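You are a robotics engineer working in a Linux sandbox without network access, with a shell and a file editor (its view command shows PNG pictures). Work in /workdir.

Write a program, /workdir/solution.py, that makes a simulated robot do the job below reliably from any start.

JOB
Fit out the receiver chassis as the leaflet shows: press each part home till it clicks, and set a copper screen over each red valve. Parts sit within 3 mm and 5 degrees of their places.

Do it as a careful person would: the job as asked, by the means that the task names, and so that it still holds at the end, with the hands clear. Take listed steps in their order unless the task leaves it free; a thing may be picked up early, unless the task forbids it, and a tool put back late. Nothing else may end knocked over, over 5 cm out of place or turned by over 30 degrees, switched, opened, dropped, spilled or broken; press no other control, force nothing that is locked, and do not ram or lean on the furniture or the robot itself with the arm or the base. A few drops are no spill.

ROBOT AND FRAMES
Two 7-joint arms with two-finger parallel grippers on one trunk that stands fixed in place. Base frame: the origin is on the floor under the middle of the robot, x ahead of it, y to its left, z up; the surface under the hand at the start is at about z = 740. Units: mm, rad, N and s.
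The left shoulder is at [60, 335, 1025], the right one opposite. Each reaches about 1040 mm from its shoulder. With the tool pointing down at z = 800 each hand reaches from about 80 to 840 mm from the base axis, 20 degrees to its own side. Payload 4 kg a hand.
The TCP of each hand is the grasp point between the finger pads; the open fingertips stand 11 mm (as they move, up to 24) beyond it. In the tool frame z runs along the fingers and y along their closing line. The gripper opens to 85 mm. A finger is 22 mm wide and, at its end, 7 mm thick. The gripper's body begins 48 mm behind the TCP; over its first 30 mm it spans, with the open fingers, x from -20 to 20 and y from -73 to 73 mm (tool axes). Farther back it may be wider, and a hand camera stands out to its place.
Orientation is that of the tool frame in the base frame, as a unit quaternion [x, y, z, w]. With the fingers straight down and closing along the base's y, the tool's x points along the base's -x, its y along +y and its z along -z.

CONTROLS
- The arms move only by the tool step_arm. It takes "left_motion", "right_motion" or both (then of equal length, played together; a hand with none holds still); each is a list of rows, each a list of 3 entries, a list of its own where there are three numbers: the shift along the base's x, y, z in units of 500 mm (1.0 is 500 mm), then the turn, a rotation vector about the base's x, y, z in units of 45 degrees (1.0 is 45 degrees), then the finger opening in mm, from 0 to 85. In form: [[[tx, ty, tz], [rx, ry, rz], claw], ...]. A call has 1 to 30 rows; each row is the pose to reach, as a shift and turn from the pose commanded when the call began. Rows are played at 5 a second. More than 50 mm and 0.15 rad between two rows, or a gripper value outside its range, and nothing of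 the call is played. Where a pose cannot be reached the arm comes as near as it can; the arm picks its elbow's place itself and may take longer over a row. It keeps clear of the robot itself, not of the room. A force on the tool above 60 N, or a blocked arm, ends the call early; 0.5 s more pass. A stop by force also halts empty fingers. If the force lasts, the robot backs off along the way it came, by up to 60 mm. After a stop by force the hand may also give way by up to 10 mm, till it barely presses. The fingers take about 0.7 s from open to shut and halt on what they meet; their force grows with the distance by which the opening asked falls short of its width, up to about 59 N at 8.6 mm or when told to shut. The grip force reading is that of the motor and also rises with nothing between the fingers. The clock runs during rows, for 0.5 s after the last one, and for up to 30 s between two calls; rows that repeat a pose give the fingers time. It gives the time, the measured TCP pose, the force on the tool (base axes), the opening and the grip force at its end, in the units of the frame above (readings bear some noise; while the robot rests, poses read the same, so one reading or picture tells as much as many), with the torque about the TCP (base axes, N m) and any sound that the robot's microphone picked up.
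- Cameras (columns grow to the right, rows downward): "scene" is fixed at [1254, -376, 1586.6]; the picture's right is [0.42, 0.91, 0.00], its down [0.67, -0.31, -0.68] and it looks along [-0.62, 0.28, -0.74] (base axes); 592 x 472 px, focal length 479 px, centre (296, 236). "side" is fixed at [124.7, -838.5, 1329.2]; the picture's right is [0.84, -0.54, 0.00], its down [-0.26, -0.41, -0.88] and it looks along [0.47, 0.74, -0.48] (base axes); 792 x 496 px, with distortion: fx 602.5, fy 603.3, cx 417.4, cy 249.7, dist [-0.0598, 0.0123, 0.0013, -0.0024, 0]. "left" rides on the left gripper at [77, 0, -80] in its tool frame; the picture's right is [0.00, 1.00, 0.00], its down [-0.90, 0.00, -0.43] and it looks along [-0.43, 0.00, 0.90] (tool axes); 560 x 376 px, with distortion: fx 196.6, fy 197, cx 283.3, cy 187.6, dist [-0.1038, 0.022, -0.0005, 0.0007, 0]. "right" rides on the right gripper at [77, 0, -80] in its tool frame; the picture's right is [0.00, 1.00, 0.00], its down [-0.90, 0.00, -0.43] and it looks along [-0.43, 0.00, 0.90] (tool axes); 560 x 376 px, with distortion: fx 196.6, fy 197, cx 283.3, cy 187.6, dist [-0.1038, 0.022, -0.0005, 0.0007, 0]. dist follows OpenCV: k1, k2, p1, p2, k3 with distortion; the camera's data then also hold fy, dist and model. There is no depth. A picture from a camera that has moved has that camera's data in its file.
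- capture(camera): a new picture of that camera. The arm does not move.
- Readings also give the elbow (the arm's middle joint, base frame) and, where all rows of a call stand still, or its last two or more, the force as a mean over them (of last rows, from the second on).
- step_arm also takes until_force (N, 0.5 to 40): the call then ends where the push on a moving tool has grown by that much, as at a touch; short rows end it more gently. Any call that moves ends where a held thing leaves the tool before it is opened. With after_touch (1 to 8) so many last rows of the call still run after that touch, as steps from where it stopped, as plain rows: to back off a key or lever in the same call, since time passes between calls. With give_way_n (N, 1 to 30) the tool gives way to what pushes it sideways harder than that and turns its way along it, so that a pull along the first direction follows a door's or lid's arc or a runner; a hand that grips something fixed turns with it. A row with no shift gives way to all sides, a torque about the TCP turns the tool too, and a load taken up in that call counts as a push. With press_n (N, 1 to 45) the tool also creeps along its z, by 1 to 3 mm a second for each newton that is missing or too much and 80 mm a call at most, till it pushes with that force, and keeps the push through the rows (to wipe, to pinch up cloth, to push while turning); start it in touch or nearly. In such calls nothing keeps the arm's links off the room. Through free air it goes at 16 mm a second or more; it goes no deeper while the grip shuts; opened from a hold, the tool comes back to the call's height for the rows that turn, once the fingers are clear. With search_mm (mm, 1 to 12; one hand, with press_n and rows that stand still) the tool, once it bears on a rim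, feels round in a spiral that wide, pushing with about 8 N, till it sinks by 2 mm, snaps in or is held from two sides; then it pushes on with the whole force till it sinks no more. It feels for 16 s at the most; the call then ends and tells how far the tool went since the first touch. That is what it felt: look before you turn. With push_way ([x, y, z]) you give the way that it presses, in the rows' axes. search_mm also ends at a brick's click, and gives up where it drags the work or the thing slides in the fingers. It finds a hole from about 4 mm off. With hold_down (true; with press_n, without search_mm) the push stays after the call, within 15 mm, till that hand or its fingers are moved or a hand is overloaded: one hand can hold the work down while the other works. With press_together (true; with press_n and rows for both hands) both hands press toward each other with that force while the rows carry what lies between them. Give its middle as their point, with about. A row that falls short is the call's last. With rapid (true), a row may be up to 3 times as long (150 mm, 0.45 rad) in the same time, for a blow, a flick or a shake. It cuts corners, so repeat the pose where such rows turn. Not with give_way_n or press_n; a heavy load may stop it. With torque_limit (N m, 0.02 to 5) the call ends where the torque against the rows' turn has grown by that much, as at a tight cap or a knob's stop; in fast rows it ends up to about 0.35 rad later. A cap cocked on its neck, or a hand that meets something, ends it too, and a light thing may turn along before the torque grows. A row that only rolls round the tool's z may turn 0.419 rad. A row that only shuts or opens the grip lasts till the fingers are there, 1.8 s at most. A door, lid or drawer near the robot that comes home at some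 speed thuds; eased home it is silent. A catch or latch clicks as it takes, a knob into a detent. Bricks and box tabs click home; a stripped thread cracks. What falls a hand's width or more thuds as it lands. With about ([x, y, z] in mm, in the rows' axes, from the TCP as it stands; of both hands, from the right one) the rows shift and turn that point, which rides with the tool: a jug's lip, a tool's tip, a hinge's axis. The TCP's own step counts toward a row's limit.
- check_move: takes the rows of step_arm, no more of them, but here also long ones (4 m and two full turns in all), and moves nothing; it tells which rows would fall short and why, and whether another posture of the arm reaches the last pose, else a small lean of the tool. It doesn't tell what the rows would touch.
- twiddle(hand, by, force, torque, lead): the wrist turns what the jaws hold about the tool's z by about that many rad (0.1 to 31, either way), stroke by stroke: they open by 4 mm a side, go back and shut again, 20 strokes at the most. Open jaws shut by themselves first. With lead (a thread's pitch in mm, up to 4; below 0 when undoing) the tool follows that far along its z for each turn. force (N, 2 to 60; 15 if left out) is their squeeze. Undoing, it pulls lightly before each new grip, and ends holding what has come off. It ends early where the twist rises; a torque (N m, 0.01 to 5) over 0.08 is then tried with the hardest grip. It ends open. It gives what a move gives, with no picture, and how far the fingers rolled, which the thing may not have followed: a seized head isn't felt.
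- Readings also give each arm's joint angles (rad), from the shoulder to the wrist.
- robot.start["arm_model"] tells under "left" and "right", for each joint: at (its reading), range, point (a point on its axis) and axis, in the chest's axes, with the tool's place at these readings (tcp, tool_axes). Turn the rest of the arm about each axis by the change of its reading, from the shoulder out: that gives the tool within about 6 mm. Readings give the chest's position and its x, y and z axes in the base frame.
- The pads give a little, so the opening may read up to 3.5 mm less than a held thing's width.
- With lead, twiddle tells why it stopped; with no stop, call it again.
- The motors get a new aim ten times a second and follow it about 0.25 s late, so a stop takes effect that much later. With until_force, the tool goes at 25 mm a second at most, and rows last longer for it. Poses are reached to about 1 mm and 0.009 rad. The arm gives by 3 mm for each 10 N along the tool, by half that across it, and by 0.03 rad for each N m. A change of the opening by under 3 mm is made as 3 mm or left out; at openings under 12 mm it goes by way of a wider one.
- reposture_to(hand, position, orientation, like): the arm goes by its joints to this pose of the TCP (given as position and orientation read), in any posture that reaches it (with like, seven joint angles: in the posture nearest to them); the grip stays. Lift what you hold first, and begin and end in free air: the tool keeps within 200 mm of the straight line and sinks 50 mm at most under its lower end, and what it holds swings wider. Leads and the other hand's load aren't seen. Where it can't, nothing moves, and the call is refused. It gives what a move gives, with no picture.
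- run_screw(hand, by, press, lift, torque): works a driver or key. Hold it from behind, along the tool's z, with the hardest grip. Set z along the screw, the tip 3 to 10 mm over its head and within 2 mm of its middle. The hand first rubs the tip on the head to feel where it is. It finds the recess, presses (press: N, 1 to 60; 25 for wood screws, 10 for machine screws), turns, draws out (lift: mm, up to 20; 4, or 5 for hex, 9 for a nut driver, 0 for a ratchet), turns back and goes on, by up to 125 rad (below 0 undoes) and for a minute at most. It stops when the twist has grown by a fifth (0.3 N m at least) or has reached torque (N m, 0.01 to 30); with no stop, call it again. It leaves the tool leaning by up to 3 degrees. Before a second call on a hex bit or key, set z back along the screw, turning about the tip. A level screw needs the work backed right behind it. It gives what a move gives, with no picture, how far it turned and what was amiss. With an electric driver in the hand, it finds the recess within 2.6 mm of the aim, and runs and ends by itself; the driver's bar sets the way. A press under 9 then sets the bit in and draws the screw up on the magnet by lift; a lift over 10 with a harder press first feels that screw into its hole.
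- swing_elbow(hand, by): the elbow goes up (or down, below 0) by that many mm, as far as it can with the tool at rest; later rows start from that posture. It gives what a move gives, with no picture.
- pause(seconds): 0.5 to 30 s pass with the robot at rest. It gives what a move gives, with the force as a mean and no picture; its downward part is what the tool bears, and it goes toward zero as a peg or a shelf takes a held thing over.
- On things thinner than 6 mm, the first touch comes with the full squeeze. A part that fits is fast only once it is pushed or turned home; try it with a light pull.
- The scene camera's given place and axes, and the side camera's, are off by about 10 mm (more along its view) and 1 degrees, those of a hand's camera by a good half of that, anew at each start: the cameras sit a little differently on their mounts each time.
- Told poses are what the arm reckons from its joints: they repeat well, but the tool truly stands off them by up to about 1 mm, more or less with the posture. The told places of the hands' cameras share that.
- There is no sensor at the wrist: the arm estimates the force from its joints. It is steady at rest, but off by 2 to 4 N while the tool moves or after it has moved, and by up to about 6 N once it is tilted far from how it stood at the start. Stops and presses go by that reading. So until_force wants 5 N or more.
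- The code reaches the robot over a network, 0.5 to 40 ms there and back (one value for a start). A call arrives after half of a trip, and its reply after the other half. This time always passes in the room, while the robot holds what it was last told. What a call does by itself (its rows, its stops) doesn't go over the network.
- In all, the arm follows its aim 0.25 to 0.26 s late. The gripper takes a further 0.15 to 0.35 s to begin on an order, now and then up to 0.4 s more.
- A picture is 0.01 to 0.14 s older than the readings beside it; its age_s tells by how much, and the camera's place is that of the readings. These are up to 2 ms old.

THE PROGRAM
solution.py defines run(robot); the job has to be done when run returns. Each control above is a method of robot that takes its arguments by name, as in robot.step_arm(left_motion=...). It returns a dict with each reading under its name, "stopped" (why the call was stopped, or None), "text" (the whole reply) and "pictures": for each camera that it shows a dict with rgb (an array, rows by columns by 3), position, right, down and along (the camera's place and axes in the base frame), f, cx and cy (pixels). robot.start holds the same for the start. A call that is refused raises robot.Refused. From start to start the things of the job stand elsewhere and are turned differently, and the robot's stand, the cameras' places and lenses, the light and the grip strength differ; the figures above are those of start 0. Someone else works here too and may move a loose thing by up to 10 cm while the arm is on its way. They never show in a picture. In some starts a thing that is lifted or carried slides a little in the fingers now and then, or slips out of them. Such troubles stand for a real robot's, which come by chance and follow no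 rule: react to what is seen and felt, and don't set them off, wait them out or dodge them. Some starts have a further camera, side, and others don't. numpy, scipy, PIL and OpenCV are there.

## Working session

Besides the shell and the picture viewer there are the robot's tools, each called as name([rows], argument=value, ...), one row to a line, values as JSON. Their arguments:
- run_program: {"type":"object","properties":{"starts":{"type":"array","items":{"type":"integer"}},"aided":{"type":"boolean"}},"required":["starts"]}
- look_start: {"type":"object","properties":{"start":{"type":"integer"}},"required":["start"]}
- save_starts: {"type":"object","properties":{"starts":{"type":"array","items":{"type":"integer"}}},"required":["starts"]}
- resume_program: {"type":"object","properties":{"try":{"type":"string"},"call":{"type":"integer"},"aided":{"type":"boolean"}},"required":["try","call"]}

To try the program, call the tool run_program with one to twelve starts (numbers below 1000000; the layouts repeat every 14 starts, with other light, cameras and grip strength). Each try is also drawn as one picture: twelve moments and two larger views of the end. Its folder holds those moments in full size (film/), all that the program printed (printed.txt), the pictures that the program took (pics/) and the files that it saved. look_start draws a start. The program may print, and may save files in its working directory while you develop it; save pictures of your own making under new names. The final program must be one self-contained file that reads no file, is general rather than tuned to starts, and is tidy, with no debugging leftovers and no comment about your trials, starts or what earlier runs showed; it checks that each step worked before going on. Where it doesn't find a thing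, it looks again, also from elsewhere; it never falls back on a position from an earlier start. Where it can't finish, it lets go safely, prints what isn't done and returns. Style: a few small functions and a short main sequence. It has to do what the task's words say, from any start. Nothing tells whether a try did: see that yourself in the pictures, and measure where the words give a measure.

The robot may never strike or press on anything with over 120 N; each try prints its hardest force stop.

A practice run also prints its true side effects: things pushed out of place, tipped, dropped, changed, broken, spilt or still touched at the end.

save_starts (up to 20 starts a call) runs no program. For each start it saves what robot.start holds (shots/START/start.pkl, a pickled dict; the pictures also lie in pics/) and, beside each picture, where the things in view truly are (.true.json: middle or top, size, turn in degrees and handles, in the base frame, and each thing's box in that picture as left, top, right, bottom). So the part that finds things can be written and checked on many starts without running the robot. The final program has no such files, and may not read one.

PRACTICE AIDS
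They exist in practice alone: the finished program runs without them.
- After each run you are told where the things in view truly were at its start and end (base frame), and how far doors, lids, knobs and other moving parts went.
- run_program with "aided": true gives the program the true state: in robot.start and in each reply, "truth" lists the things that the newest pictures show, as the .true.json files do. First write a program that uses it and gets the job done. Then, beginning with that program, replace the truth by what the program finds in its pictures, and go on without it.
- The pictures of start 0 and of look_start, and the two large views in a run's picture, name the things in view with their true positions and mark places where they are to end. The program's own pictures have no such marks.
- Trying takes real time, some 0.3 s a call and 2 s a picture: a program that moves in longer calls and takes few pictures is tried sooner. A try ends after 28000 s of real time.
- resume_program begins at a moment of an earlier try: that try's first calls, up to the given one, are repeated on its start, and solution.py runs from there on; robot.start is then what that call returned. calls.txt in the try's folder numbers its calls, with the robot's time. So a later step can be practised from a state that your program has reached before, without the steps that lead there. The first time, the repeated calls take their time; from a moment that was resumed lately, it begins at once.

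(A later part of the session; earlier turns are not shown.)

```bash
cd /workdir/src; cat h_scene.py i_plan.py
```

```text
from g_parts import *

# --------------------------------------------------------------------- scene

TRAY_TOP = 748.
TRAY_HALF = np.array([150., 110.])
TRAY_RINGS = {1: [(100, 75, 19), (100, 0, 19), (5, 75, 19), (-90, 75, 19), (5, -75, 19)],
              -1: [(100, 0, 19), (100, -75, 19), (-89, 75, 12), (-89, -74, 10)]}
LEAFLET_HALF, LEAFLET_DEPTH, LEAFLET_SLOPE = 210., 152., 1.7
CHASSIS_BLOCKS = [((-5, 0), (100, 175), 0.), ((62, 122), (17, 38), 55.), ((62, 122), (26, 24), 50.)]
GOOD_FIT, POOR_FIT = 0.65, 0.48


class Place:
    """Where a part belongs: x and y on the chassis, the height of its seat, and its socket's height and width."""

    def __init__(self, kind, x, y, rim, width, seat=0.):
        self.kind, self.at, self.rim, self.width, self.seat = kind, (x, y), rim, width, seat


STEPS = [  # as the leaflet numbers them, from 2 to 10
    [Place(LARGE_KNOB, -67, 78, 16, 12, 3), Place(SMALL_KNOB, -67, 10, 16, 12, 3), Place(SMALL_KNOB, -67, -46.2, 16, 12, 3)],
    [Place(FUSE, -67, -150, 14, 18), Place(LAMP, -67, -100, 10, 21)],
    [Place(CAPACITOR, 65, -30, 8, 37), Place(CAPACITOR, 65, -90, 8, 37)],
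    [Place(CAN, 0, 30, 6.3, 50), Place(CAN, 0, -90, 6.3, 50)],
    [Place(BLUE, -67, 150, 9, 36), Place(GREEN, 0, 150, 9, 36)],
    [Place(RED, 0, 90, 9, 36), Place(RED, 0, -30, 9, 36)],
    [Place(SCREEN, 0, 90, 9, 36), Place(SCREEN, 0, -30, 9, 36)],
    [Place(GOLD, 0, -150, 9, 36)],
    [Place(CLEAR, 65, 30, 9, 36), Place(CLEAR, 65, -150, 9, 36)]]
PLACES = sum(STEPS, [])
UPRIGHT_ONLY = (CAN, LARGE_KNOB, SMALL_KNOB)


class Part:
    """A part and where it was last seen."""

    def __init__(self, kind, T):
        self.kind, self.pose, self.place = kind, T, None
        self.fit, self.failures, self.detours = 0., 0, 0

    @property
    def middle(self):
        return point(self.pose, self.kind.middle)

    @property
    def corners(self):
        return apply(self.pose, self.kind.hull)

    def prism(self):
        axis, radius = self.pose[:3, 2], self.kind.radius
        upright = abs(axis[2]) > 0.97
        frame = on_table(*self.middle[:2], heading(self.pose[:3, 0] if upright and self.kind.square else axis), 0.)
        rounding = 0. if self.kind.square else radius * axis[2] ** 2
        half = np.array([self.kind.length / 2 * norm(axis[:2]) + radius * abs(axis[2]), radius])
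        return prism(frame, 0, 0, self.corners[:, 2].max(), half - rounding, rounding)


def end_over_end(kind):
    return pose(2 * kind.middle, turn_y(np.pi))


def share(views, colours, points):
    """The chance that the points have one of the colours, as a mean over the views that show them."""
    total, count = 0., 1e-6
    for view in views:
        pixels, weight = view.project(points), 1e5 / norm(points - view.eye) ** 2
        total = total + weight * sum(view.lookup(view.chances[COLOUR_INDEX[colour]], pixels) / 255 for colour in colours)
        count = count + weight * view.lookup(view.clear, pixels)
    return total / (count + 0.1)


def fit_board(views, guesses, colour, edge, outward):
    """The level pose that has the colour on the inner side of a board's edge, and wood on the outer side."""
    def score(poses):
        inner, outer = (apply(poses, np.vstack([edge + side * d * outward for d in (3, 9)])) for side in (-1, 1))
        return (share(views, [colour], inner) * share(views, ['wood'], outer)).mean(-1)
    best = evolve(score, guesses, np.array([5., 5., 0.]), 0.03 * UP, rounds=4)
    return best if score(best) > 0.1 else None


class Scene:
    """All that is known of the table."""

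    def __init__(self, chassis):
        self.chassis, self.parts, self.trays, self.leaflet, self.table = chassis, [], {}, None, None
        self.busy_hand = None

    def uncharted(self):
        """Obstacles to keep clear of while it is not known what stands where."""
        return self.fixtures() + [prism(np.eye(4), 0, 0, TRAY_TOP + 95, (3000, 3000))]

    def chart(self, views):
        """Finds the table's outline, the trays and the leaflet."""
        cells = apply(self.chassis, grid(np.arange(-400, 500, 8), np.arange(-800, 800, 8), [TABLE - CHASSIS_TOP]))
        wood = (share(views, ['wood', 'tray'], cells) > 0.6).reshape(-1, 200).astype(np.uint8)
        labels = cv2.connectedComponents(cv2.morphologyEx(wood, cv2.MORPH_OPEN, np.ones((5, 5))))[1].ravel()
        self.table = cv2.convexHull(np.float32(cells[(labels > 0) & (np.bincount(labels)[labels] > 300), :2]))
        along = np.linspace(-0.9, 0.9, 7)
        rim = np.r_[grid([-1, 1], along, [0]), grid(along, [-1, 1], [0])]
        for side in (1, -1):
            guess = self.chassis @ pose([0, 340 * side, TRAY_TOP - CHASSIS_TOP])
            near = sorted(views, key=lambda view: norm(view.eye - guess[:3, 3]))[:4]
            tray = fit_board(near, around(guess, 72, 9, np.arange(-16, 17, 4)), 'tray', rim * [*TRAY_HALF, 0], np.trunc(rim))
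            if tray is not None:
                self.trays[side] = tray
        rise = unit(np.array([1, 0, LEAFLET_SLOPE]))
        rim = np.r_[grid([0], np.linspace(-0.95, 0.95, 15)), grid([20, 50, 80, 110], [-1, 1])]
        edge = rim[:, :1] * rise + rim[:, 1:] * [0, LEAFLET_HALF, 0]
        guess = self.chassis @ pose([220, 0, TABLE - CHASSIS_TOP])
        near = sorted(views, key=lambda view: norm(view.eye - guess[:3, 3]))[:8]
        self.leaflet = fit_board(near, around(guess, 63, 9, np.arange(-16, 17, 4)), 'white', edge,
                                 np.where(rim[:, :1] > 0, rim[:, 1:] * [0, 1, 0], [-1, 0, 0]))

    def inland(self, points):
        """How far points lie within the table's outline."""
        corners = self.table[:, 0]
        sides = unit(np.roll(corners, -1, 0) - corners)
        return ((points[..., None, :2] - corners) * (sides[:, ::-1] * [-1, 1])).sum(-1).min(-1)

    def tray_edge(self, points):
        """How far points lie within a tray's outline."""
        depths = [(TRAY_HALF - np.abs(apply(inv(tray), points)[..., :2])).min(-1) for tray in self.trays.values()]
        return np.max(depths + [np.full(points.shape[:-1], -99.)], 0)

    def support(self, points):
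        """Height of the table, tray or chassis under points."""
        local = apply(inv(self.chassis), points) - CHASSIS_MIDDLE
        return np.where((np.abs(local[..., :2]) < CHASSIS_HALF).all(-1), CHASSIS_TOP, np.where(self.tray_edge(points) > 0, TRAY_TOP, TABLE))

    def floor(self, spot):
        """Lowest and highest level on which a thing can rest near a spot."""
        levels = self.support(spot + CUBE * 25)
        if self.support(spot[None]) == CHASSIS_TOP:
            return CHASSIS_TOP, CHASSIS_TOP + 9
        return levels.min(), levels[levels < CHASSIS_TOP].max(initial=TABLE)

    def uprights(self):
        """The chassis with its transformer, and the leaflet: pairs of a prism and its corners."""
        pairs = [(prism(self.chassis, *middle, top, half), apply(self.chassis, CUBE * [*half, top / 2 + 22] + [*middle, top / 2 - 22]))
                 for middle, half, top in CHASSIS_BLOCKS]
        if self.leaflet is None:
            return pairs + [(prism(self.chassis, 290, 0, 150, (150, 280), slope=1.2), np.zeros((0, 3)))]
        half = LEAFLET_DEPTH / 2
        board = grid(np.linspace(0, LEAFLET_DEPTH, 6), np.linspace(-1, 1, 9) * LEAFLET_HALF) @ [[1, 0, LEAFLET_SLOPE], [0, 1, 0]]
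        return pairs + [(prism(self.leaflet, half - 4, 0, half * LEAFLET_SLOPE, (half, LEAFLET_HALF + 5), slope=LEAFLET_SLOPE),
                         apply(self.leaflet, board))]

    def fixtures(self):
        """Prisms for the table, the robot's trunk, the chassis with its sockets, the leaflet and the trays."""
        prisms = [prism(np.eye(4), 0, 0, TABLE, (3000, 3000)), prism(np.eye(4), 0, 0, 1100, (90, 400))]
        prisms += [block for block, corners in self.uprights()]
        prisms += [prism(self.chassis, *place.at, place.rim, radius=place.width / 2) for place in PLACES]
        for side, tray in self.trays.items():
            prisms += [prism(tray, 0, 0, 0, TRAY_HALF + 1)] + [prism(tray, x, y, 8, radius=r) for x, y, r in TRAY_RINGS[side]]
        return prisms

    def obstacles(self, skip=None, hand=None):
        idle = [prism(np.eye(4), 220, -440 * SIDE[hand], 1500, radius=150)] if hand else []
        return self.fixtures() + idle + [part.prism() for part in self.parts if part is not skip]

    def loose(self):
        return [part for part in self.parts if part.place is None]

    def missing(self):
        """The kinds of the parts that have not been found, once for each."""
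        needed, known = [place.kind for place in PLACES], [part.kind for part in self.parts]
        return [kind for kind in KINDS for _ in range(needed.count(kind) - known.count(kind))]

    def seat(self, place):
        return self.chassis @ pose([*place.at, place.seat])

    def bodies(self, skip=()):
        """All that can hide a part: the prisms, and the corners of each."""
        return zip(*self.uprights(), *[(part.prism(), part.corners) for part in self.parts if part not in skip])

    def unknown(self, view):
        """The view without the floor and without all that is known."""
        labels = [apply(tray, CUBE * [9, 47, 0] - [139, 0, 0]) for tray in self.trays.values()]
        plate = [] if self.leaflet is None else [apply(self.leaflet, grid(np.linspace(5, 230, 5), np.linspace(-215, 215, 9), [3]))]
        view = view.without([*list(self.bodies())[1], *labels, *plate])
        rays = view.rays()
        hits = view.eye + rays * (TABLE - view.eye[2]) / np.minimum(rays[..., 2:], -0.01)
        view.clear &= cv2.resize(np.uint8(self.inland(hits) > 0), view.size)
        return view

    def sight(self, view, points, skip=()):
        """The view without the things that stand before any of these points."""
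        rays = points[:, None] + np.arange(8, 200, 8)[:, None] * unit(view.eye - points)[:, None]
        prisms, bodies = self.bodies(skip)
        hiding = distances(rays.reshape(-1, 3), prisms).min(0) < -1
        return view.without(corners for corners, hides in zip(bodies, hiding) if hides)

    def best_views(self, views, points, skip=()):
        """The four views that show these points best."""
        def worth(view):
            return view.shows(points).mean() ** 2 / norm(view.eye - points.mean(0))
        views = [self.sight(view, points, skip) for view in sorted(views, key=worth)[-6:]]
        return [view for view in sorted(views, key=worth)[-4:] if worth(view) > 0]

    def settle(self, kind, T, views, skip=None, trust=0.5):
        """Refines the pose of a part at rest: level on one surface, unless it is seen to be propped on something."""
        middle, down = point(T, kind.middle), np.abs(T[2, :3] * [1, 1, 1 if kind.square else 0.8]).argmax()
        floor = np.array(self.floor(middle))

        def lean(T):
            return np.delete(T[2, :3], down) if down == 2 or kind.square else T[2, 2:3]

        def near(T):
            return (point(T, kind.middle) - middle) * trust
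        free = refine(kind, T, views, lambda T: np.r_[near(T), 4 * (kind.lowest(T) - np.clip(kind.lowest(T), *floor))])
        base = floor[np.abs(floor - kind.lowest(free)).argmin()]
        height = base + (kind.length / 2 if down == 2 else kind.radius)
        flat = refine(kind, free, views, lambda T: np.r_[near(T), 7 * (point(T, kind.middle)[2] - height), 1000 * lean(T)], (3, 1.5))
        props = [each for each in self.obstacles(skip) if each[6] > base + 2]
        propped = norm(lean(free)) > 0.06 and distances(Part(kind, free).corners, props).min() < 4
        return free if propped and quality(kind, free, views) > quality(kind, flat, views) + 0.02 else flat

    def identify(self, kind, T, views, skip=None):
        """The part in this pose, settled and with its ends the right way round."""
        views = self.best_views(views, Part(kind, T).corners, [skip])
        T = self.settle(kind, T, views, skip)
        tell = {CAPACITOR: print_offset, CAN: screw_offset}.get(kind) if abs(T[2, 2]) < 0.7 else None
        part = Part(kind, T @ end_over_end(kind) if tell and tell(T, views) < 0 else T)
        part.fit = quality(kind, T, views)
        return part

    def find(self, kind, views):
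        """A part of this kind that is not known yet; None if none is seen."""
        unknown = [self.unknown(view) for view in views]
        xs, ys = (np.arange(low, high, 5.) for low, high in zip(self.table.min((0, 1)), self.table.max((0, 1))))
        cells = grid(xs, ys, [0]).reshape(len(xs), len(ys), 3)
        cells[..., 2] = self.support(cells)
        valid, seeds = (self.inland(cells) > -5) & np.any([norm(cells - view.eye) < 420 for view in views], 0), []
        for standing, height in ((False, kind.radius * (1 + kind.square)), (True, kind.length * (1 if kind.square else 0.7))):
            chance = share(unknown, [list(COLOURS)[kind.main]], cells + UP * height) * valid
            chance = cv2.GaussianBlur(chance, (0, 0), kind.radius / 12)
            chance -= 0.8 * cv2.GaussianBlur(chance, (0, 0), kind.radius / 2.5)
            tops = (chance == cv2.dilate(chance, np.ones((9, 9)))) & (chance > 0.05)
            seeds += [(value, standing, cell + UP * height) for value, cell in zip(chance[tops], cells[tops])]
        best = None
        for _, standing, spot in sorted(seeds, key=lambda seed: -seed[0])[:10]:
            if best and best.fit > GOOD_FIT and norm(spot - best.middle) > kind.length:
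                continue
            bare = self.best_views(unknown, spot + CUBE * [10, 10, 5])
            part = self.identify(kind, search(kind, bare, spot, self.floor(spot), standing), views)
            part.fit = min(part.fit, quality(kind, part.pose, bare) + 0.1) * (0.9 if not standing and kind in UPRIGHT_ONLY else 1)
            if part.fit > (best.fit if best else POOR_FIT):
                best = part
        return best

    def take_stock(self, views):
        """Updates the loose parts that the views show well, and looks for the missing and the doubtful ones."""
        doubtful = []
        for part in self.loose():
            plain = self.best_views(views, part.corners, [part])
            if sum(view.shows(part.corners).mean() for view in plain if norm(view.eye - part.middle) < 330) > 1.2:
                T = self.settle(part.kind, part.pose, plain, part)
                part.pose, part.fit = T, quality(part.kind, T, plain)
                doubtful += [part] if part.fit < GOOD_FIT else []
        self.parts = [part for part in self.parts if part not in doubtful]
        for kind in self.missing():
            self.parts += filter(None, [self.find(kind, views)])
        for part in doubtful:
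            if part.kind in self.missing() and part.fit > POOR_FIT and all(norm(part.middle - other.middle) > 15 for other in self.parts):
                self.parts.append(part)
from h_scene import *
from collections import namedtuple
from functools import cache

# ------------------------------------------------------------------ planning
# A grasp is the tool's pose in the part's frame.

FINGER_GAP, BACK_OFF = 4.5, 45.
Move = namedtuple('Move', 'cost hand part start grasp width goal')


@cache
def side_grasps(kind):
    """Grasps across the part's widest stretch, their costs, and the width that the fingers meet."""
    zone, step = kind.grip_zone, 2.5 if kind.length < 40 else 5.
    angle, side, across, height = grid(np.radians(np.arange(0, 151, 15)), [-1, 1], np.arange(-7.5, 15, 2.5),
                                       np.arange(zone[0] - 5, zone[-1] + 5, step)).T
    tips = pose(np.c_[across, 0 * across, height], turn_y(np.pi - angle) @ turn_z((side > 0) * np.pi))
    x, _, z = np.moveaxis(apply(inv(tips), zone[:, None] * UP), -1, 0)
    covered = (np.abs(x) < 9) & (z < -2) & (z > -30)
    length = covered.sum(1)
    depth, off_centre = (np.where(covered, value, 0).sum(1) / np.maximum(length, 1) for value in (-z, np.abs(x)))
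    cost = 2 * np.maximum(1 - length / min(22, len(zone)), 0) + np.maximum(9 - depth, 0) * 0.1 + np.maximum(off_centre - 4, 0) * 0.15
    grasps, balls = tips @ pose(-fingertip(2 * kind.radius) * UP), gripper_balls(2 * kind.radius)
    body = balls[balls[:, 2] < -25]
    x, y, z = np.moveaxis(apply(grasps, body[:, :3]), -1, 0)
    gap = (np.max([-x - kind.radius, np.abs(y) - kind.radius, z - kind.length], 0) - body[:, 3]).min(1)
    keep = (length >= min(12, 0.45 * len(zone))) & ((angle > 0) | (side > 0)) & (gap > 0)
    return grasps[keep], cost[keep], 2 * kind.radius


@cache
def end_grasps(kind):
    """Grasps by the two ends, which only serve to lay a part elsewhere."""
    side, dip, across = grid([-1, 1], [3, 4.5, 6, 9], [-5, 0, 5]).T
    R = axes([1, 0, 0], np.outer(side, [0, 1, 0]))
    tools = pose(np.c_[dip - fingertip(min(kind.length, 80)), across, 0 * dip] + kind.middle, R)
    return tools, 3 + (9 - dip) * 0.15 + np.abs(across) * 0.1, kind.length


def rolls(kind, T):
    """The part's frame turned about its axis in the ways that make no difference to it."""
    if kind.square:
        return T @ pose(R=turn_z(np.arange(4) * np.pi / 2))
    angles = np.arange(0, 360, 15) if abs(T[2, 2]) > 0.6 else [0, -8, 8, -16, 16, -30, 30]
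    return pose(T[:3, 3], axes(T[:3, 2], [1e-3, 0, -1]) @ turn_z(np.radians(angles)))


def backed(tool):
    return tool @ pose(-BACK_OFF * UP)


def hover_height(kind, T, prisms):
    """How far to lift a part so that it is clear of its neighbours."""
    prisms = np.array(prisms)
    near = prisms[(distances(point(T, kind.middle), prisms) < kind.length / 2 + 30) & (prisms[:, 7] == 0)]
    return max(60., near[near[:, 6] < 1000, 6].max(initial=0) + 20 - kind.lowest(T))


def way_costs(hand, kind, T, grasps, width, prisms, least_gap=1.5):
    """For each grasp and each roll of a part in the pose T, how hard it is to have the hand there (inf: impossible)."""
    tools = rolls(kind, T) @ grasps[:, None]
    cost = np.full(tools.shape[:2], np.inf)
    fit = (tools[..., 2, 2] < -0.35) & (np.abs(tools[..., 2, 1]) < 0.55)
    if fit.any():
        cost[fit] = postures(hand, tools[fit], hover_height(kind, T, prisms))[1].min(1) + 3 * tools[fit, 2, 1] ** 2
    balls = gripper_balls(width + 2 * FINGER_GAP)
    balls += np.where(balls[:, 2:3] < -15, [0, 0, 0, 2], [0, 0, 0.7, 0])
    for shift in (0, BACK_OFF):
        fit = cost < np.inf
        if fit.any():
            gap = clearance(tools[fit] @ pose(-shift * UP), balls, prisms, 8.)
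            cost[fit] += np.where(gap < least_gap, np.inf, np.maximum(7 - gap, 0) ** 2 * 0.06)
    return cost


def takes(hands, scene, part, family, least_gap):
    """For each hand (and each end of a screen), the more promising grasps of a family with their costs and rolls."""
    kind, found = part.kind, []
    grasps, weakness, width = family(kind)
    for hand in hands if width + 2 * FINGER_GAP <= 85 else []:
        for T in [part.pose] + [part.pose @ end_over_end(kind)] * (kind is SCREEN):
            cost = way_costs(hand, kind, T, grasps, width, scene.obstacles(part, hand), least_gap)
            roll, cost = cost.argmin(1), cost.min(1) + weakness + RANDOM.random(len(cost)) * part.failures
            order = np.argsort(cost)[:np.isfinite(cost).sum()]
            slants = grasps[order, 2, :3].round(3) @ [1, 10, 100]
            if len(order):
                k = np.concatenate([order[slants == slant][:6] for slant in set(slants)])
                found.append((cost[k], hand, rolls(kind, T)[roll[k]], grasps[k], width))
    return found


def cheapest(options, scene, part, goal):
    """The best move that begins with one of the takes and ends with the part at the goal; None if there is none."""
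    moves = []
    for cost, hand, starts, grasps, width in options:
        cost = cost + way_costs(hand, part.kind, goal, grasps, width, scene.obstacles(part, hand)).min(1)
        cost += np.arccos(-grasps[:, 2, 2]) ** 2 * (goal[2, 2] > 0.9) + 0.3 * (hand != scene.busy_hand)
        k = cost.argmin()
        moves.append(Move(cost[k], hand, part, starts[k], grasps[k], width, goal))
    return min((move for move in moves if move.cost < np.inf), key=lambda move: move.cost, default=None)


def resting_poses(hands, scene, part, toward):
    """Poses on free, flat spots from which the part is likely to be taken with ease, the best first."""
    kind, prisms, poses = part.kind, np.array(scene.obstacles(part)), []
    spots = apply(scene.chassis, grid(np.arange(-170, 260, 15), np.arange(-600, 601, 15), [0]))
    spots[:, 2] = scene.support(spots)
    room = distances(spots + 3 * UP, prisms[1:]) + 1e3 * (prisms[1:, 6] < spots[:, 2:] + 1)
    room = np.min([room.min(1), scene.inland(spots) - 10, np.abs(scene.tray_edge(spots))], 0)
    for hand in hands:
        reaches = [norm(spots[:, :2] - shoulder(each)[:2]) for each in (hand, min(hands, key=lambda h: norm(shoulder(h) - part.middle)))]
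        cost = (np.abs(reaches[0] - 560) / 150 + np.maximum(reaches[1] - 640, 0) / 40 + norm(shoulder(hand) - toward) / 200
                + np.maximum(kind.length / 2 + 30 - room, 0) / 6 + norm(spots - part.middle) / 400)
        cost[(room < kind.length / 2 + 3) | (norm(spots - part.middle) < 40)] = np.inf
        for _ in range(3):
            spot, value = spots[cost.argmin()], cost.min()
            cost[norm(spots - spot) < 80] = np.inf
            back = heading(shoulder(hand) - spot)
            turns = [turn_z(back + yaw) @ turn_y(np.pi / 2) for yaw in (0, 0.7, -0.7)] if kind not in UPRIGHT_ONLY else []
            for k, R in enumerate([turn_z(back)] * (kind not in (LAMP, FUSE)) + turns):
                T = pose(spot, R) @ pose(-kind.middle)
                poses.append((value + 0.2 * k, raised(T, spot[2] - kind.lowest(T))))
    return [T for value, T in sorted(poses, key=lambda entry: entry[0]) if value < np.inf]


def detour(hands, scene, part, goal, options):
    """A move to a resting pose from which the part can go on to the goal, if there is a goal."""
    best = None
    for T in resting_poses(hands, scene, part, part.middle if goal is None else goal[:3, 3]) if options else []:
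        move = cheapest(options, scene, part, T)
        if move and goal is not None:
            here, part.pose = part.pose, T
            onward = cheapest(takes(hands, scene, part, side_grasps, 1.5), scene, part, goal)
            part.pose, move = here, move._replace(cost=max(move.cost, onward.cost if onward else 50) + 1.5)
        if move and (best is None or move.cost < best.cost - 0.3):
            best = move
        if best and best.cost < min(option[0].min() for option in options) + 3.5:
            break
    return best


def next_move(hands, scene, parts, goal):
    """What to do next to get one of the parts to the goal: that move itself, a detour, or clearing a neighbour away."""
    for least_gap in (1.5, -1.5, -5):
        options = {part: takes(hands, scene, part, side_grasps, least_gap) for part in parts}
        moves = [cheapest(options[part], scene, part, goal) for part in parts]
        if all(move is None or move.cost > 4.5 for move in moves):
            for part in parts:
                if part.detours < 3:
                    moves.append(detour(hands, scene, part, goal, options[part] + takes(hands, scene, part, end_grasps, least_gap)))
        if not any(moves):
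            for other in sorted(scene.loose(), key=lambda other: norm(other.middle - parts[0].middle))[1:3]:
                if norm(other.middle - parts[0].middle) < 90 and other.detours < 2:
                    moves.append(detour(hands, scene, other, None, takes(hands, scene, other, side_grasps, least_gap)))
        if any(moves):
            return min(filter(None, moves), key=lambda move: move.cost)
    return None
```

```bash
cd /workdir/src; cat j_look.py k_act.py x_dev.py; cat ../rv.py
```

```text
from i_plan import *

# ------------------------------------------------------------------- looking

CALIBRATION_LOOKS = [(-70, 55, 200), (0, -5, 195), (90, -75, 200)]
SURVEYS = [[(90, 250), (60, 490), (-150, 470), (-170, 230)],
           [(170, 90), (200, 370), (-30, 580), (-30, 350), (-190, 350), (-170, 80), (0, 80)]]


class Mishap(Exception):
    """A step did not work."""


def use(arms, scene, hand):
    """The arm of this hand, with the other one out of its way."""
    for other in arms.values():
        if other.hand != hand and not park(other, scene.uncharted()):
            raise Mishap(f'the {other.hand} arm cannot get out of the way')
    scene.busy_hand = hand
    return arms[hand]


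def working_hands(arms):
    return [hand for hand, arm in arms.items() if arm.wood is not None]


def survey(arm, scene, spots, sides):
    """Pictures of the table from high above."""
    views = [go_look(arm, point(scene.chassis, [x, y * side, -30]), 250, scene.uncharted()) for side in sides for x, y in spots]
    return [view for view in views if view]


def find_chassis(robot, arms):
    """The scene with the chassis placed by its sockets, and the picture that showed them."""
    views = [View(picture) for picture in robot.start['pictures'].values()]
    for attempt in range(5):
        scene = Scene(spot_chassis(views))
        arm = use(arms, scene, min(arms, key=lambda hand: norm(shoulder(hand) - scene.chassis[:3, 3])))
        view = go_look(arm, scene.chassis[:3, 3], 230 + 40 * (attempt % 2), scene.uncharted())
        if view:
            views, rough = views + [view], spot_chassis([view])
            guesses = [around(T, 42, 3, np.arange(-9, 10, 1.5)) for T in (rough, rough @ pose(2 * CHASSIS_MIDDLE, HALF_TURN))]
            scene.chassis, score = max((match_sockets(view, each) for each in guesses), key=lambda match: match[1])
            note('chassis', scene.chassis[:3, 3], score)  # dev
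            if score > 8:
                return scene, view
    raise Mishap('the chassis was not found')


def explore(robot, arms):
    """Calibrates the hand cameras on the chassis and finds what is on the table."""
    scene, view = find_chassis(robot, arms)
    hands = [view.hand] + [hand for hand in arms if hand != view.hand and norm(shoulder(hand) - scene.chassis[:3, 3]) < 900]
    views = [view]
    for attempt in range(2):
        for hand in hands:
            arm, side = use(arms, scene, hand), SIDE[hand]
            for y, yaw, distance in CALIBRATION_LOOKS:
                spot = point(scene.chassis, [-20, y * side, 0])
                views += filter(None, [go_look(arm, spot, distance + 30 * attempt, scene.uncharted(), np.radians(yaw) * side)])
            views += survey(arm, scene, SURVEYS[attempt], [side] if len(hands) > 1 else [-side, side])
        corrections, scene.chassis, sound = calibrate(views, scene.chassis)
        if sound:
            break
    else:
        raise Mishap('the cameras could not be calibrated on the chassis')
    for hand, correction in corrections.items():
        own = [mask_gripper(view) for view in views if view.hand == hand]
        arms[hand].correction, arms[hand].wood = correction, wood_tone(own, scene.chassis)
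        for view in own:
            classify(view, arms[hand].wood)
    scene.chart(views)
    scene.take_stock(views)
    keep('scene', None, scene.chassis, views, scene=(scene.trays, scene.leaflet, scene.table), parts=[(p.kind.name, p.pose) for p in scene.parts], cor=corrections)  # dev
    note('explored', scene.chassis[:3, 3], np.degrees(heading(scene.chassis[:3, 0])), list(scene.trays), scene.leaflet is not None, 'missing', [k.name for k in scene.missing()], np.array([p.fit * 10 for p in scene.parts]))  # dev
    return scene


def see(arm):
    return classify(arm.look(), arm.wood)


def look_near(arms, scene, spot, distance, spread):
    """Pictures of a spot from around it, by the nearest hand."""
    arm = use(arms, scene, min(working_hands(arms), key=lambda hand: norm(shoulder(hand) - spot) - 150 * (hand == scene.busy_hand)))
    outward = heading(spot - shoulder(arm.hand))
    views = [go_look(arm, spot + spread * level(outward + angle), distance, scene.uncharted()) for angle in (-1.2, np.pi, 1.2)]
    return [classify(view, arm.wood) for view in views if view]


def look_everywhere(arms, scene):
    """Surveys the whole table again, from new places first, until no part is missing."""
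    hands, views = working_hands(arms), []
    for spots in SURVEYS[::-1]:
        for hand in hands:
            if scene.missing():
                arm = use(arms, scene, hand)
                views += [classify(view, arm.wood) for view in survey(arm, scene, spots, [SIDE[hand]] if len(hands) > 1 else [-1, 1])]
                scene.take_stock(views)
                note('everywhere; missing', [k.name for k in scene.missing()])  # dev


def look_again(arms, scene, part):
    """Finds a part anew that is not where it was thought to be."""
    if part in scene.parts:
        scene.parts.remove(part)
    spot = np.r_[part.middle[:2], scene.support(part.middle[None]) + 15]
    views = look_near(arms, scene, spot, 210, 55)
    known = list(scene.parts)
    scene.take_stock(views, spot)
    for other in scene.parts:
        if other.kind is part.kind and other not in known:
            other.failures, other.detours = part.failures, part.detours
            keep('again', other.kind, other.pose, views)  # dev
            note('found again', other.middle - part.middle, other.fit)  # dev


def held_grasp(arm, kind, grasp):
    """The grasp as the hand's camera shows it."""
    view = see(arm)

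    def prior(T):
        return apply(inv(view.tool) @ T, [[0, 0, 0], 2 * kind.middle, [kind.radius, 0, 0]])[:, 1] * 4

    def score(poses):
        matching, seen = agreement(kind, poses @ inv(grasp), [view])
        return matching - 0.25 * seen
    T = refine(kind, view.tool @ inv(grasp), [view], prior)
    fit = quality(kind, T, [view])
    if fit < 0.75:
        x, z, angle = RANDOM.normal(size=(3, 600)) * [[6], [6], [0.2]]
        guess = evolve(lambda poses: score(view.tool @ poses), pose(np.c_[x, 0 * x, z], turn_y(angle)), np.array([2, 0, 2]), np.array([0, 0.06, 0]))
        other = refine(kind, view.tool @ guess @ inv(grasp), [view], prior)
        T = other if quality(kind, other, [view]) > fit + 0.05 else T
    keep('held', kind, T, [view], nominal=view.tool @ inv(grasp))  # dev
    D = inv(view.tool @ inv(grasp)) @ T  # dev
    note('  held', D[:3, 3], 'tilt', np.degrees(D[:2, 2]), fit, quality(kind, T, [view]))  # dev
    return inv(T) @ view.tool if quality(kind, T, [view]) > 0.4 else grasp


def check_seat(arm, scene, part):
    """Measures a fitted part from two sides; False if it is not seen at its place."""
    seat, views = scene.seat(part.place), [see(arm)]
    facing = (views[0].eye - part.middle) * [1, 1, 0]
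    spot = part.middle + (45 * unit(np.cross(UP, facing)) if norm(facing) > 30 else 45 * level(heading(shoulder(arm.hand) - part.middle)))
    views += [classify(view, arm.wood) for view in [go_look(arm, spot, 150 + part.kind.length / 3, scene.obstacles(None, arm.hand))] if view]
    views = [scene.sight(view, point(seat, part.kind.middle), part) for view in views]
    part.pose = refine(part.kind, part.pose, views, lambda T: (T[:3, 3] - seat[:3, 3]) * [2, 2, 0.3], (5, 3, 2, 1.5))
    part.fit = quality(part.kind, part.pose, views)
    keep('seat', part.kind, part.pose, views, seat=seat)  # dev
    note('  seat', point(inv(seat), part.pose[:3, 3]), 'tilt', np.degrees(seat[:3, :2].T @ part.pose[:3, 2]), part.fit, len(views))  # dev
    return part.fit > 0.3
from j_look import *

# ------------------------------------------------------------------ handling

PRESS_FORCES = (14, 24, 34, 45)
DOWN = [0, 0, -1]


def hover(arm, scene, part, tool, lift, balls):
    """Brings the hand above a tool pose."""
    joints, cost = postures(arm.hand, tool, lift)
    cost += 0.4 * np.abs(joints - arm.joints).max(-1)
    for k in np.argsort(cost)[:3]:
        if cost[k] < np.inf and travel(arm, raised(tool, lift), joints[k], balls, scene.obstacles(part, arm.hand)):
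            return
    raise Mishap('no way there')


def holding(arm, move):
    return move.width - 7 < arm.width < move.width + 3


def grip(arm, scene, move):
    """Goes to the part, looks at it closely and closes the fingers on it."""
    part, kind = move.part, move.part.kind
    opening = move.width + 2 * FINGER_GAP
    lift = hover_height(kind, move.start, scene.obstacles(part))
    arm.move(claw=opening)
    hover(arm, scene, None, move.start @ move.grasp, lift, gripper_balls(opening))
    views = [see(arm)]
    if not arm.move(backed(move.start @ move.grasp), step=10, until_force=12):
        raise Mishap('something is in the way')
    views = [scene.sight(view, part.middle, part) for view in views + [see(arm)]]
    T = scene.settle(kind, move.start, views, keep_ends=True) if part.place is None else move.start
    fit = quality(kind, T, views)
    keep('close', kind, T, views, nominal=move.start)  # dev
    note('  close', point(T, kind.middle) - part.middle, np.degrees(angle_between(T[:3, 2], move.start[:3, 2])), fit)  # dev
    if fit < POOR_FIT and part.place is None:
        raise Mishap('the part is not where it was')
    tool = move.start @ move.grasp
    if abs(T[2, 2]) > 0.97:
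        tool[:3, 3] += point(T, kind.middle) - part.middle
        tool = T @ move.grasp if kind.square else tool
    else:
        tool = pose(T[:3, 3], axes(T[:3, 2], move.start[:3, 0])) @ move.grasp
    spare = clearance(tool, gripper_balls(move.width), scene.fixtures()[:1]) - 1.5
    tool = raised(tool, max(-spare, 0))
    part.pose = T
    arm.move(backed(tool))
    if not arm.move(tool, step=5, until_force=7) and norm(arm.pose[:3, 3] - tool[:3, 3]) > 2.5:
        note('  blocked', arm.pose[:3, 3] - tool[:3, 3], arm.force)  # dev
        arm.move(backed(tool), step=10)
        raise Mishap('the fingers met something')
    arm.move(claw=max(move.width - 14, 0), rest=4)
    note('  width', arm.width, arm.force)  # dev
    if not holding(arm, move):
        arm.move(claw=opening, rest=3)
        raise Mishap('the fingers did not close on the part')
    return inv(T) @ tool


def carry(arm, scene, move, grasp, goal):
    """Takes the held part to above the goal, turned as suits the arm best; gives the goal so turned."""
    part, kind = move.part, move.part.kind
    prisms = scene.obstacles(part, arm.hand)
    lift = hover_height(kind, goal, prisms)
    frames = rolls(kind, goal)
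    cost = way_costs(arm.hand, kind, goal, move.grasp[None], move.width, prisms)[0]
    cost += 0.3 * np.abs(postures(arm.hand, frames @ move.grasp, lift)[0] - arm.joints).max(-1).min(-1)
    if cost.min() == np.inf:
        raise Mishap('no room at the goal')
    load = np.c_[apply(inv(grasp), np.linspace(0.1, 0.9, 5)[:, None] * kind.length * UP), np.full(5, kind.radius)]
    hover(arm, scene, part, frames[cost.argmin()] @ move.grasp, lift, np.r_[gripper_balls(move.width), load])
    if not holding(arm, move):
        raise Mishap('the part slipped out')
    return frames[cost.argmin()]


def release(arm, move, lift):
    arm.move(claw=move.width + 2 * FINGER_GAP, rest=4)
    arm.move(raised(arm.aim, 15), step=5)
    arm.move(raised(arm.aim, lift - 15), step=15)


def lay_down(arm, scene, move, grasp, goal):
    """Lowers the held part until it rests, and lets go."""
    tool = goal @ grasp
    arm.move(raised(tool, 25), step=10, until_force=10)
    arm.move(raised(tool, -3), step=2, until_force=5)
    note('  laid', arm.pose[:3, 3] - tool[:3, 3], arm.force)  # dev
    arm.move(raised(arm.pose, 0.5))
    move.part.pose = goal
    release(arm, move, hover_height(move.part.kind, goal, scene.obstacles(move.part)))


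def press_home(arm, tool):
    """Presses harder and harder until the part clicks."""
    for force in PRESS_FORCES:
        arm.move(rest=5, press_n=force, push_way=DOWN)
        note('  press', force, arm.heard, arm.pose[:3, 3] - tool[:3, 3], arm.force)  # dev
        if 'snap' in arm.heard:
            return True
    return False


def insert(arm, move, grasp, goal, place):
    """Lowers the held part into or over its socket and presses it home; True if it clicked."""
    tool = goal @ grasp
    entry = place.rim - place.seat
    if not arm.move(raised(tool, (RED.length if move.part.kind is SCREEN else entry) + 7), step=10, until_force=10):
        raise Mishap('something is in the way of the socket')
    arm.move(raised(tool, -2), step=4, until_force=6)
    heard = arm.heard
    note('  down', arm.heard, arm.pose[:3, 3] - tool[:3, 3], arm.force)  # dev
    if 'snap' not in heard and arm.pose[2, 3] - tool[2, 3] > max(entry - 5, 2.5):
        arm.move(raised(arm.pose, 4))
        arm.move(rest=4, press_n=12, search_mm=6, push_way=DOWN)
        heard = arm.heard
        note('  search', arm.heard, arm.pose[:3, 3] - tool[:3, 3], arm.force, arm.stopped[:60] if arm.stopped else None)  # dev
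    clicked = 'snap' in heard or move.part.kind is SCREEN or press_home(arm, tool)
    arm.move(raised(arm.pose, 0.3))
    note('  eased', arm.pose[:3, 3] - tool[:3, 3], arm.force)  # dev
    return clicked


def perform(arms, scene, move, place):
    """Carries out one move; place is the socket that it ends in, if any."""
    arm, part, kind = use(arms, scene, move.hand), move.part, move.part.kind
    grasp = grip(arm, scene, move)
    lift = hover_height(kind, move.start, scene.obstacles(part))
    if not (arm.move(raised(arm.aim, 12), step=4) and arm.move(raised(arm.aim, lift - 12), step=15) and holding(arm, move)):
        raise Mishap('the part slipped out')
    if place:  # dev
        held_grasp(arm, kind, grasp)  # dev
    goal = carry(arm, scene, move, grasp, move.goal)
    if place is None:
        lay_down(arm, scene, move, grasp, goal)
        part.detours += 1
        return look_again(arms, scene, part)
    grasp = held_grasp(arm, kind, grasp)
    part.clicked = insert(arm, move, grasp, goal, place)
    part.pose, part.place = goal, place
    release(arm, move, hover_height(kind, goal, scene.obstacles(part)))
    check_seat(arm, scene, part)


def recover(arms, scene, part):
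    """Gets the hand clear after a mishap and finds out where the part is."""
    arm = arms[scene.busy_hand]
    part.failures += 1
    arm.move(claw=min(arm.width + 10, 85), rest=4)
    arm.move(raised(arm.pose, max(TABLE + 150 - arm.pose[2, 3], 0)), step=10)
    look_again(arms, scene, part)


def fit(arms, scene, place):
    """Gets a part of the right kind into a place; True if it is there."""
    goal = scene.seat(place)
    for _ in range(8):
        if place.kind in scene.missing():
            look_everywhere(arms, scene)
        parts = [part for part in scene.loose() if part.kind is place.kind]
        move = next_move(working_hands(arms), scene, parts, goal) if parts else None
        if move is None:
            return False
        note(move.part.kind.name, move.hand, 'fit' if move.goal is goal else 'detour', move.part.middle, 'axis', move.start[:3, 2] * 10, 'angle', np.degrees(np.arccos(-move.grasp[2, 2])) * np.sign(move.grasp[2, 0] + 1e-6), move.grasp[:3, 3], move.cost)  # dev
        try:
            perform(arms, scene, move, place if move.goal is goal else None)
        except Mishap as mishap:
            note('  MISHAP', mishap)  # dev
            recover(arms, scene, move.part)
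        if move.part.place is place:
            return True
    return False


def run(robot):
    arms = {hand: Arm(robot, hand) for hand in SIDE}
    scene = explore(robot, arms)
    for place in PLACES:
        if not fit(arms, scene, place):
            print('not fitted:', place.kind.name)
    for arm in arms.values():
        park(arm, scene.uncharted())
    note('done')  # dev
import time,pickle,numpy as np
np.set_printoptions(suppress=True,precision=1,linewidth=200)
ST={'t':0,'n':0,'truth':None,'on':False}
def note(*a):
    if not ST['on']: return
    with open('log.txt','a') as f: print(f"{ST['t']:.0f}#{ST['n']}",*[f'{x:.2f}' if isinstance(x,(float,np.floating)) else x for x in a],file=f)
def keep(tag,kind,T,views,**k):
    if not ST['on']: return
    with open('fits.pkl','ab') as f: pickle.dump(dict(tag=tag,t=ST['t'],kind=kind and kind.name,T=T,views=[(v.number,v.pose,v.tool,v.opening,v.hand,getattr(v,'wood',None)) for v in views],**k),f)
class Rec:
    def __init__(s,robot): s.r=robot; s.start=robot.start; s.Refused=robot.Refused; ST['on']=True; s.k=0; s.last=robot.start
    def __getattr__(s,n):
        def f(**k):
            ST['n']+=1
            try: r=getattr(s.r,n)(**k)
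            except s.Refused as e: note('REFUSED',n,str(e)[:200]); raise
            if n=='capture':
                p=r['pictures'][k['camera']]; p['number']=s.k; s.k+=1
                with open('pics.pkl','ab') as f: pickle.dump((p,r.get('truth')),f)
            else: ST['t']=r['time_s']; s.last=r
            if r['stopped'] and not ('until_force' in k or 'search_mm' in k): note('STOP',n,r['stopped'][:150])
            if r.get('heard') and r['heard']!='snap': note('HEARD',r['heard'])
            if 'short' in r['text'] : note('SHORT',[l for l in r['text'].split('\n') if 'short' in l][0][:200])
            return r
        return f
import sys; sys.path.insert(0,'/workdir/src')
from k_act import *
import pickle,glob
from view import sheet
np.set_printoptions(suppress=True,precision=1,linewidth=200)
BY={k.name:k for k in KINDS}
def stream(p):
    out=[]
    with open(p,'rb') as f:
        while True:
            try: out.append(pickle.load(f))
            except Exception: return out
class Run:
    def __init__(s,name):
        s.dir=glob.glob(f'/workdir/runs/{name}')[0]; s.F=stream(s.dir+'/fits.pkl'); s.P=stream(s.dir+'/pics.pkl')
    def view(s,rec,cl=True):
        n,T,tool,op,hand,wood=rec; v=View(s.P[n][0]); v.pose,v.tool,v.opening,v.hand=T,tool,op,hand; v.truth=s.P[n][1]; mask_gripper(v)
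        return classify(v,wood) if cl else v
    def scene(s):
        f=s.F[0]; S=Scene(f['T']); S.trays,S.leaflet,S.table=f['scene']; S.parts=[Part(BY[n],T) for n,T in f['parts']]; return S
def draw(v,kind,T,size=200,others=(),mm=None):
    c=point(T,kind.middle); u=v.project(c); w=min(int((mm or kind.length*1.3+30)*197/norm(v.eye-c)),375)|1; s=size/w
    im=cv2.resize(cv2.getRectSubPix(np.float32(v.rgb*(1+0.5*(v.clear[...,None]==0)*np.float32([1,0,1]))),(w,w),tuple(map(float,u))),(size,size),interpolation=cv2.INTER_CUBIC)
    im=(np.clip(im/255,0,1)**.8*255).astype(np.uint8)
    for P,col in [(o,(255,80,80)) for o in others]+[(T,(0,255,255))]:
        for p in outline(kind,P,v)[1]:
            q=((p-u)*s+(size-1)/2).round().astype(int)
            if 0<=q.min() and q.max()<size: im[q[1],q[0]]=col
    return im
if __name__=='__main__':
    R=Run(sys.argv[1]); tags=sys.argv[2].split(','); t0,t1=(map(float,sys.argv[3:5]) if len(sys.argv)>3 else (0,1e9)); ims=[];lab=[]
    for f in R.F:
        if f['tag'] in tags and t0<=f['t']<=t1:
            for r in f['views']:
                ims.append(draw(R.view(r,False),BY[f['kind']],f['T'],others=[f['nominal']] if 'nominal' in f else [f['seat']] if 'seat' in f else [])); lab.append(f"{f['t']:.0f} {f['tag']}")
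    sheet(ims,'tmp/a.png',min(8,len(ims)),labels=lab)
```

View /workdir/start0/pics/000_scene.png

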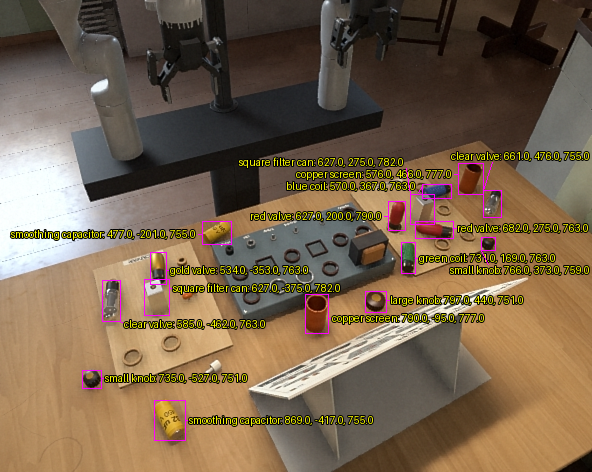

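```bash
cd /workdir; cat x_press.py; ls runs; cat runs/010*/log.txt | head -120
```

```text
import os
os.environ['OMP_NUM_THREADS']=os.environ['OPENBLAS_NUM_THREADS']='1'
import sys; sys.path.insert(0,'/workdir/src')
from e_motion import *
import pickle,traceback
def run(robot):
    k=int(os.getcwd().split('start')[1])//14%4
    hand=['left','right','left','right'][k]; arm=Arm(robot,hand); L=[]
    spot=np.array([[470,30,740],[470,-60,740],[604,70,784],[604,-172,784]][k],float)
    tilt=[0,-30,0,-45][k]
    class R:
        Refused=robot.Refused
        def __getattr__(s,n):
            def f(**kw):
                r=getattr(robot,n)(**kw); s.last=r; return r
            return f
    arm.robot=R()
    def log(tag): L.append((tag,hand,arm.aim,arm.pose,arm.joints,arm.force,np.array(arm.robot.last[hand+'_wrist_torque']),arm.stopped)); pickle.dump(L,open('L.pkl','wb'))
    other=Arm(robot,[h for h in SIDE if h!=hand][0]); P=[prism(np.eye(4),0,0,850,(3000,3000))]; park(other,P)
    out=heading(spot-shoulder(hand))
    Rm=axes(-UP,-level(out))@turn_y(np.radians(tilt))
    tool=pose(spot+UP*11*abs(np.sin(np.radians(tilt))),Rm)@pose(-24.4*UP)
    arm.move(claw=0)
    j,c=postures(hand,tool,120); travel(arm,raised(tool,120),j[c.argmin()],gripper_balls(0),P[:0]+[prism(np.eye(4),0,0,800,(3000,3000))])
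    arm.move(raised(tool,8),step=15); log('free')
    arm.move(raised(tool,-8),step=2,until_force=5); log('touch')
    base=arm.aim
    for d in [(0,0,-3),(0,0,-6),(0,0,-9),(0,0,-12),(2,0,-12),(-2,0,-12),(-4,0,-12),(-2,2,-12),(-2,-2,-12),(0,0,-12)]:
        arm.move(pose(d)@base); log('push')
    for w in np.r_[np.eye(3),-np.eye(3)]*0.012:
        arm.move(pose(base[:3,3]-12*UP,turn(w)@base[:3,:3])); log('turn')
    arm.move(raised(base,-6)); log('push'); arm.move(base); log('back'); arm.move(raised(base,3)); log('free')
    try:
        arm.move(rest=10,press_n=25,push_way=[0,0,-1],give_way_n=2); log('both'); print(arm.robot.last['text'][:300])
    except Exception as e: print('refused',e)
    arm.move(raised(arm.aim,25),step=5); log('free')
    arm.move(raised(base,2),step=5); log('free')
    arm.move(raised(base,-14),step=2,give_way_n=2); log('give')
    arm.move(raised(base,40),step=5); log('free')
003_start0
004_start0
005_start0
006_start0
006_start14
006_start28
006_start42
007_start0
007_start14
007_start28
007_start42
007_start56
007_start70
007_start84
007_start98
008_start100
008_start101
008_start102
008_start103
008_start104
008_start105
008_start106
008_start107
008_start108
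008_start109
008_start110
008_start111
009_start0
009_start1
009_start105
010_start0
010_start14
010_start28
010_start42cat: 'runs/010*/log.txt': No such file or directory
```

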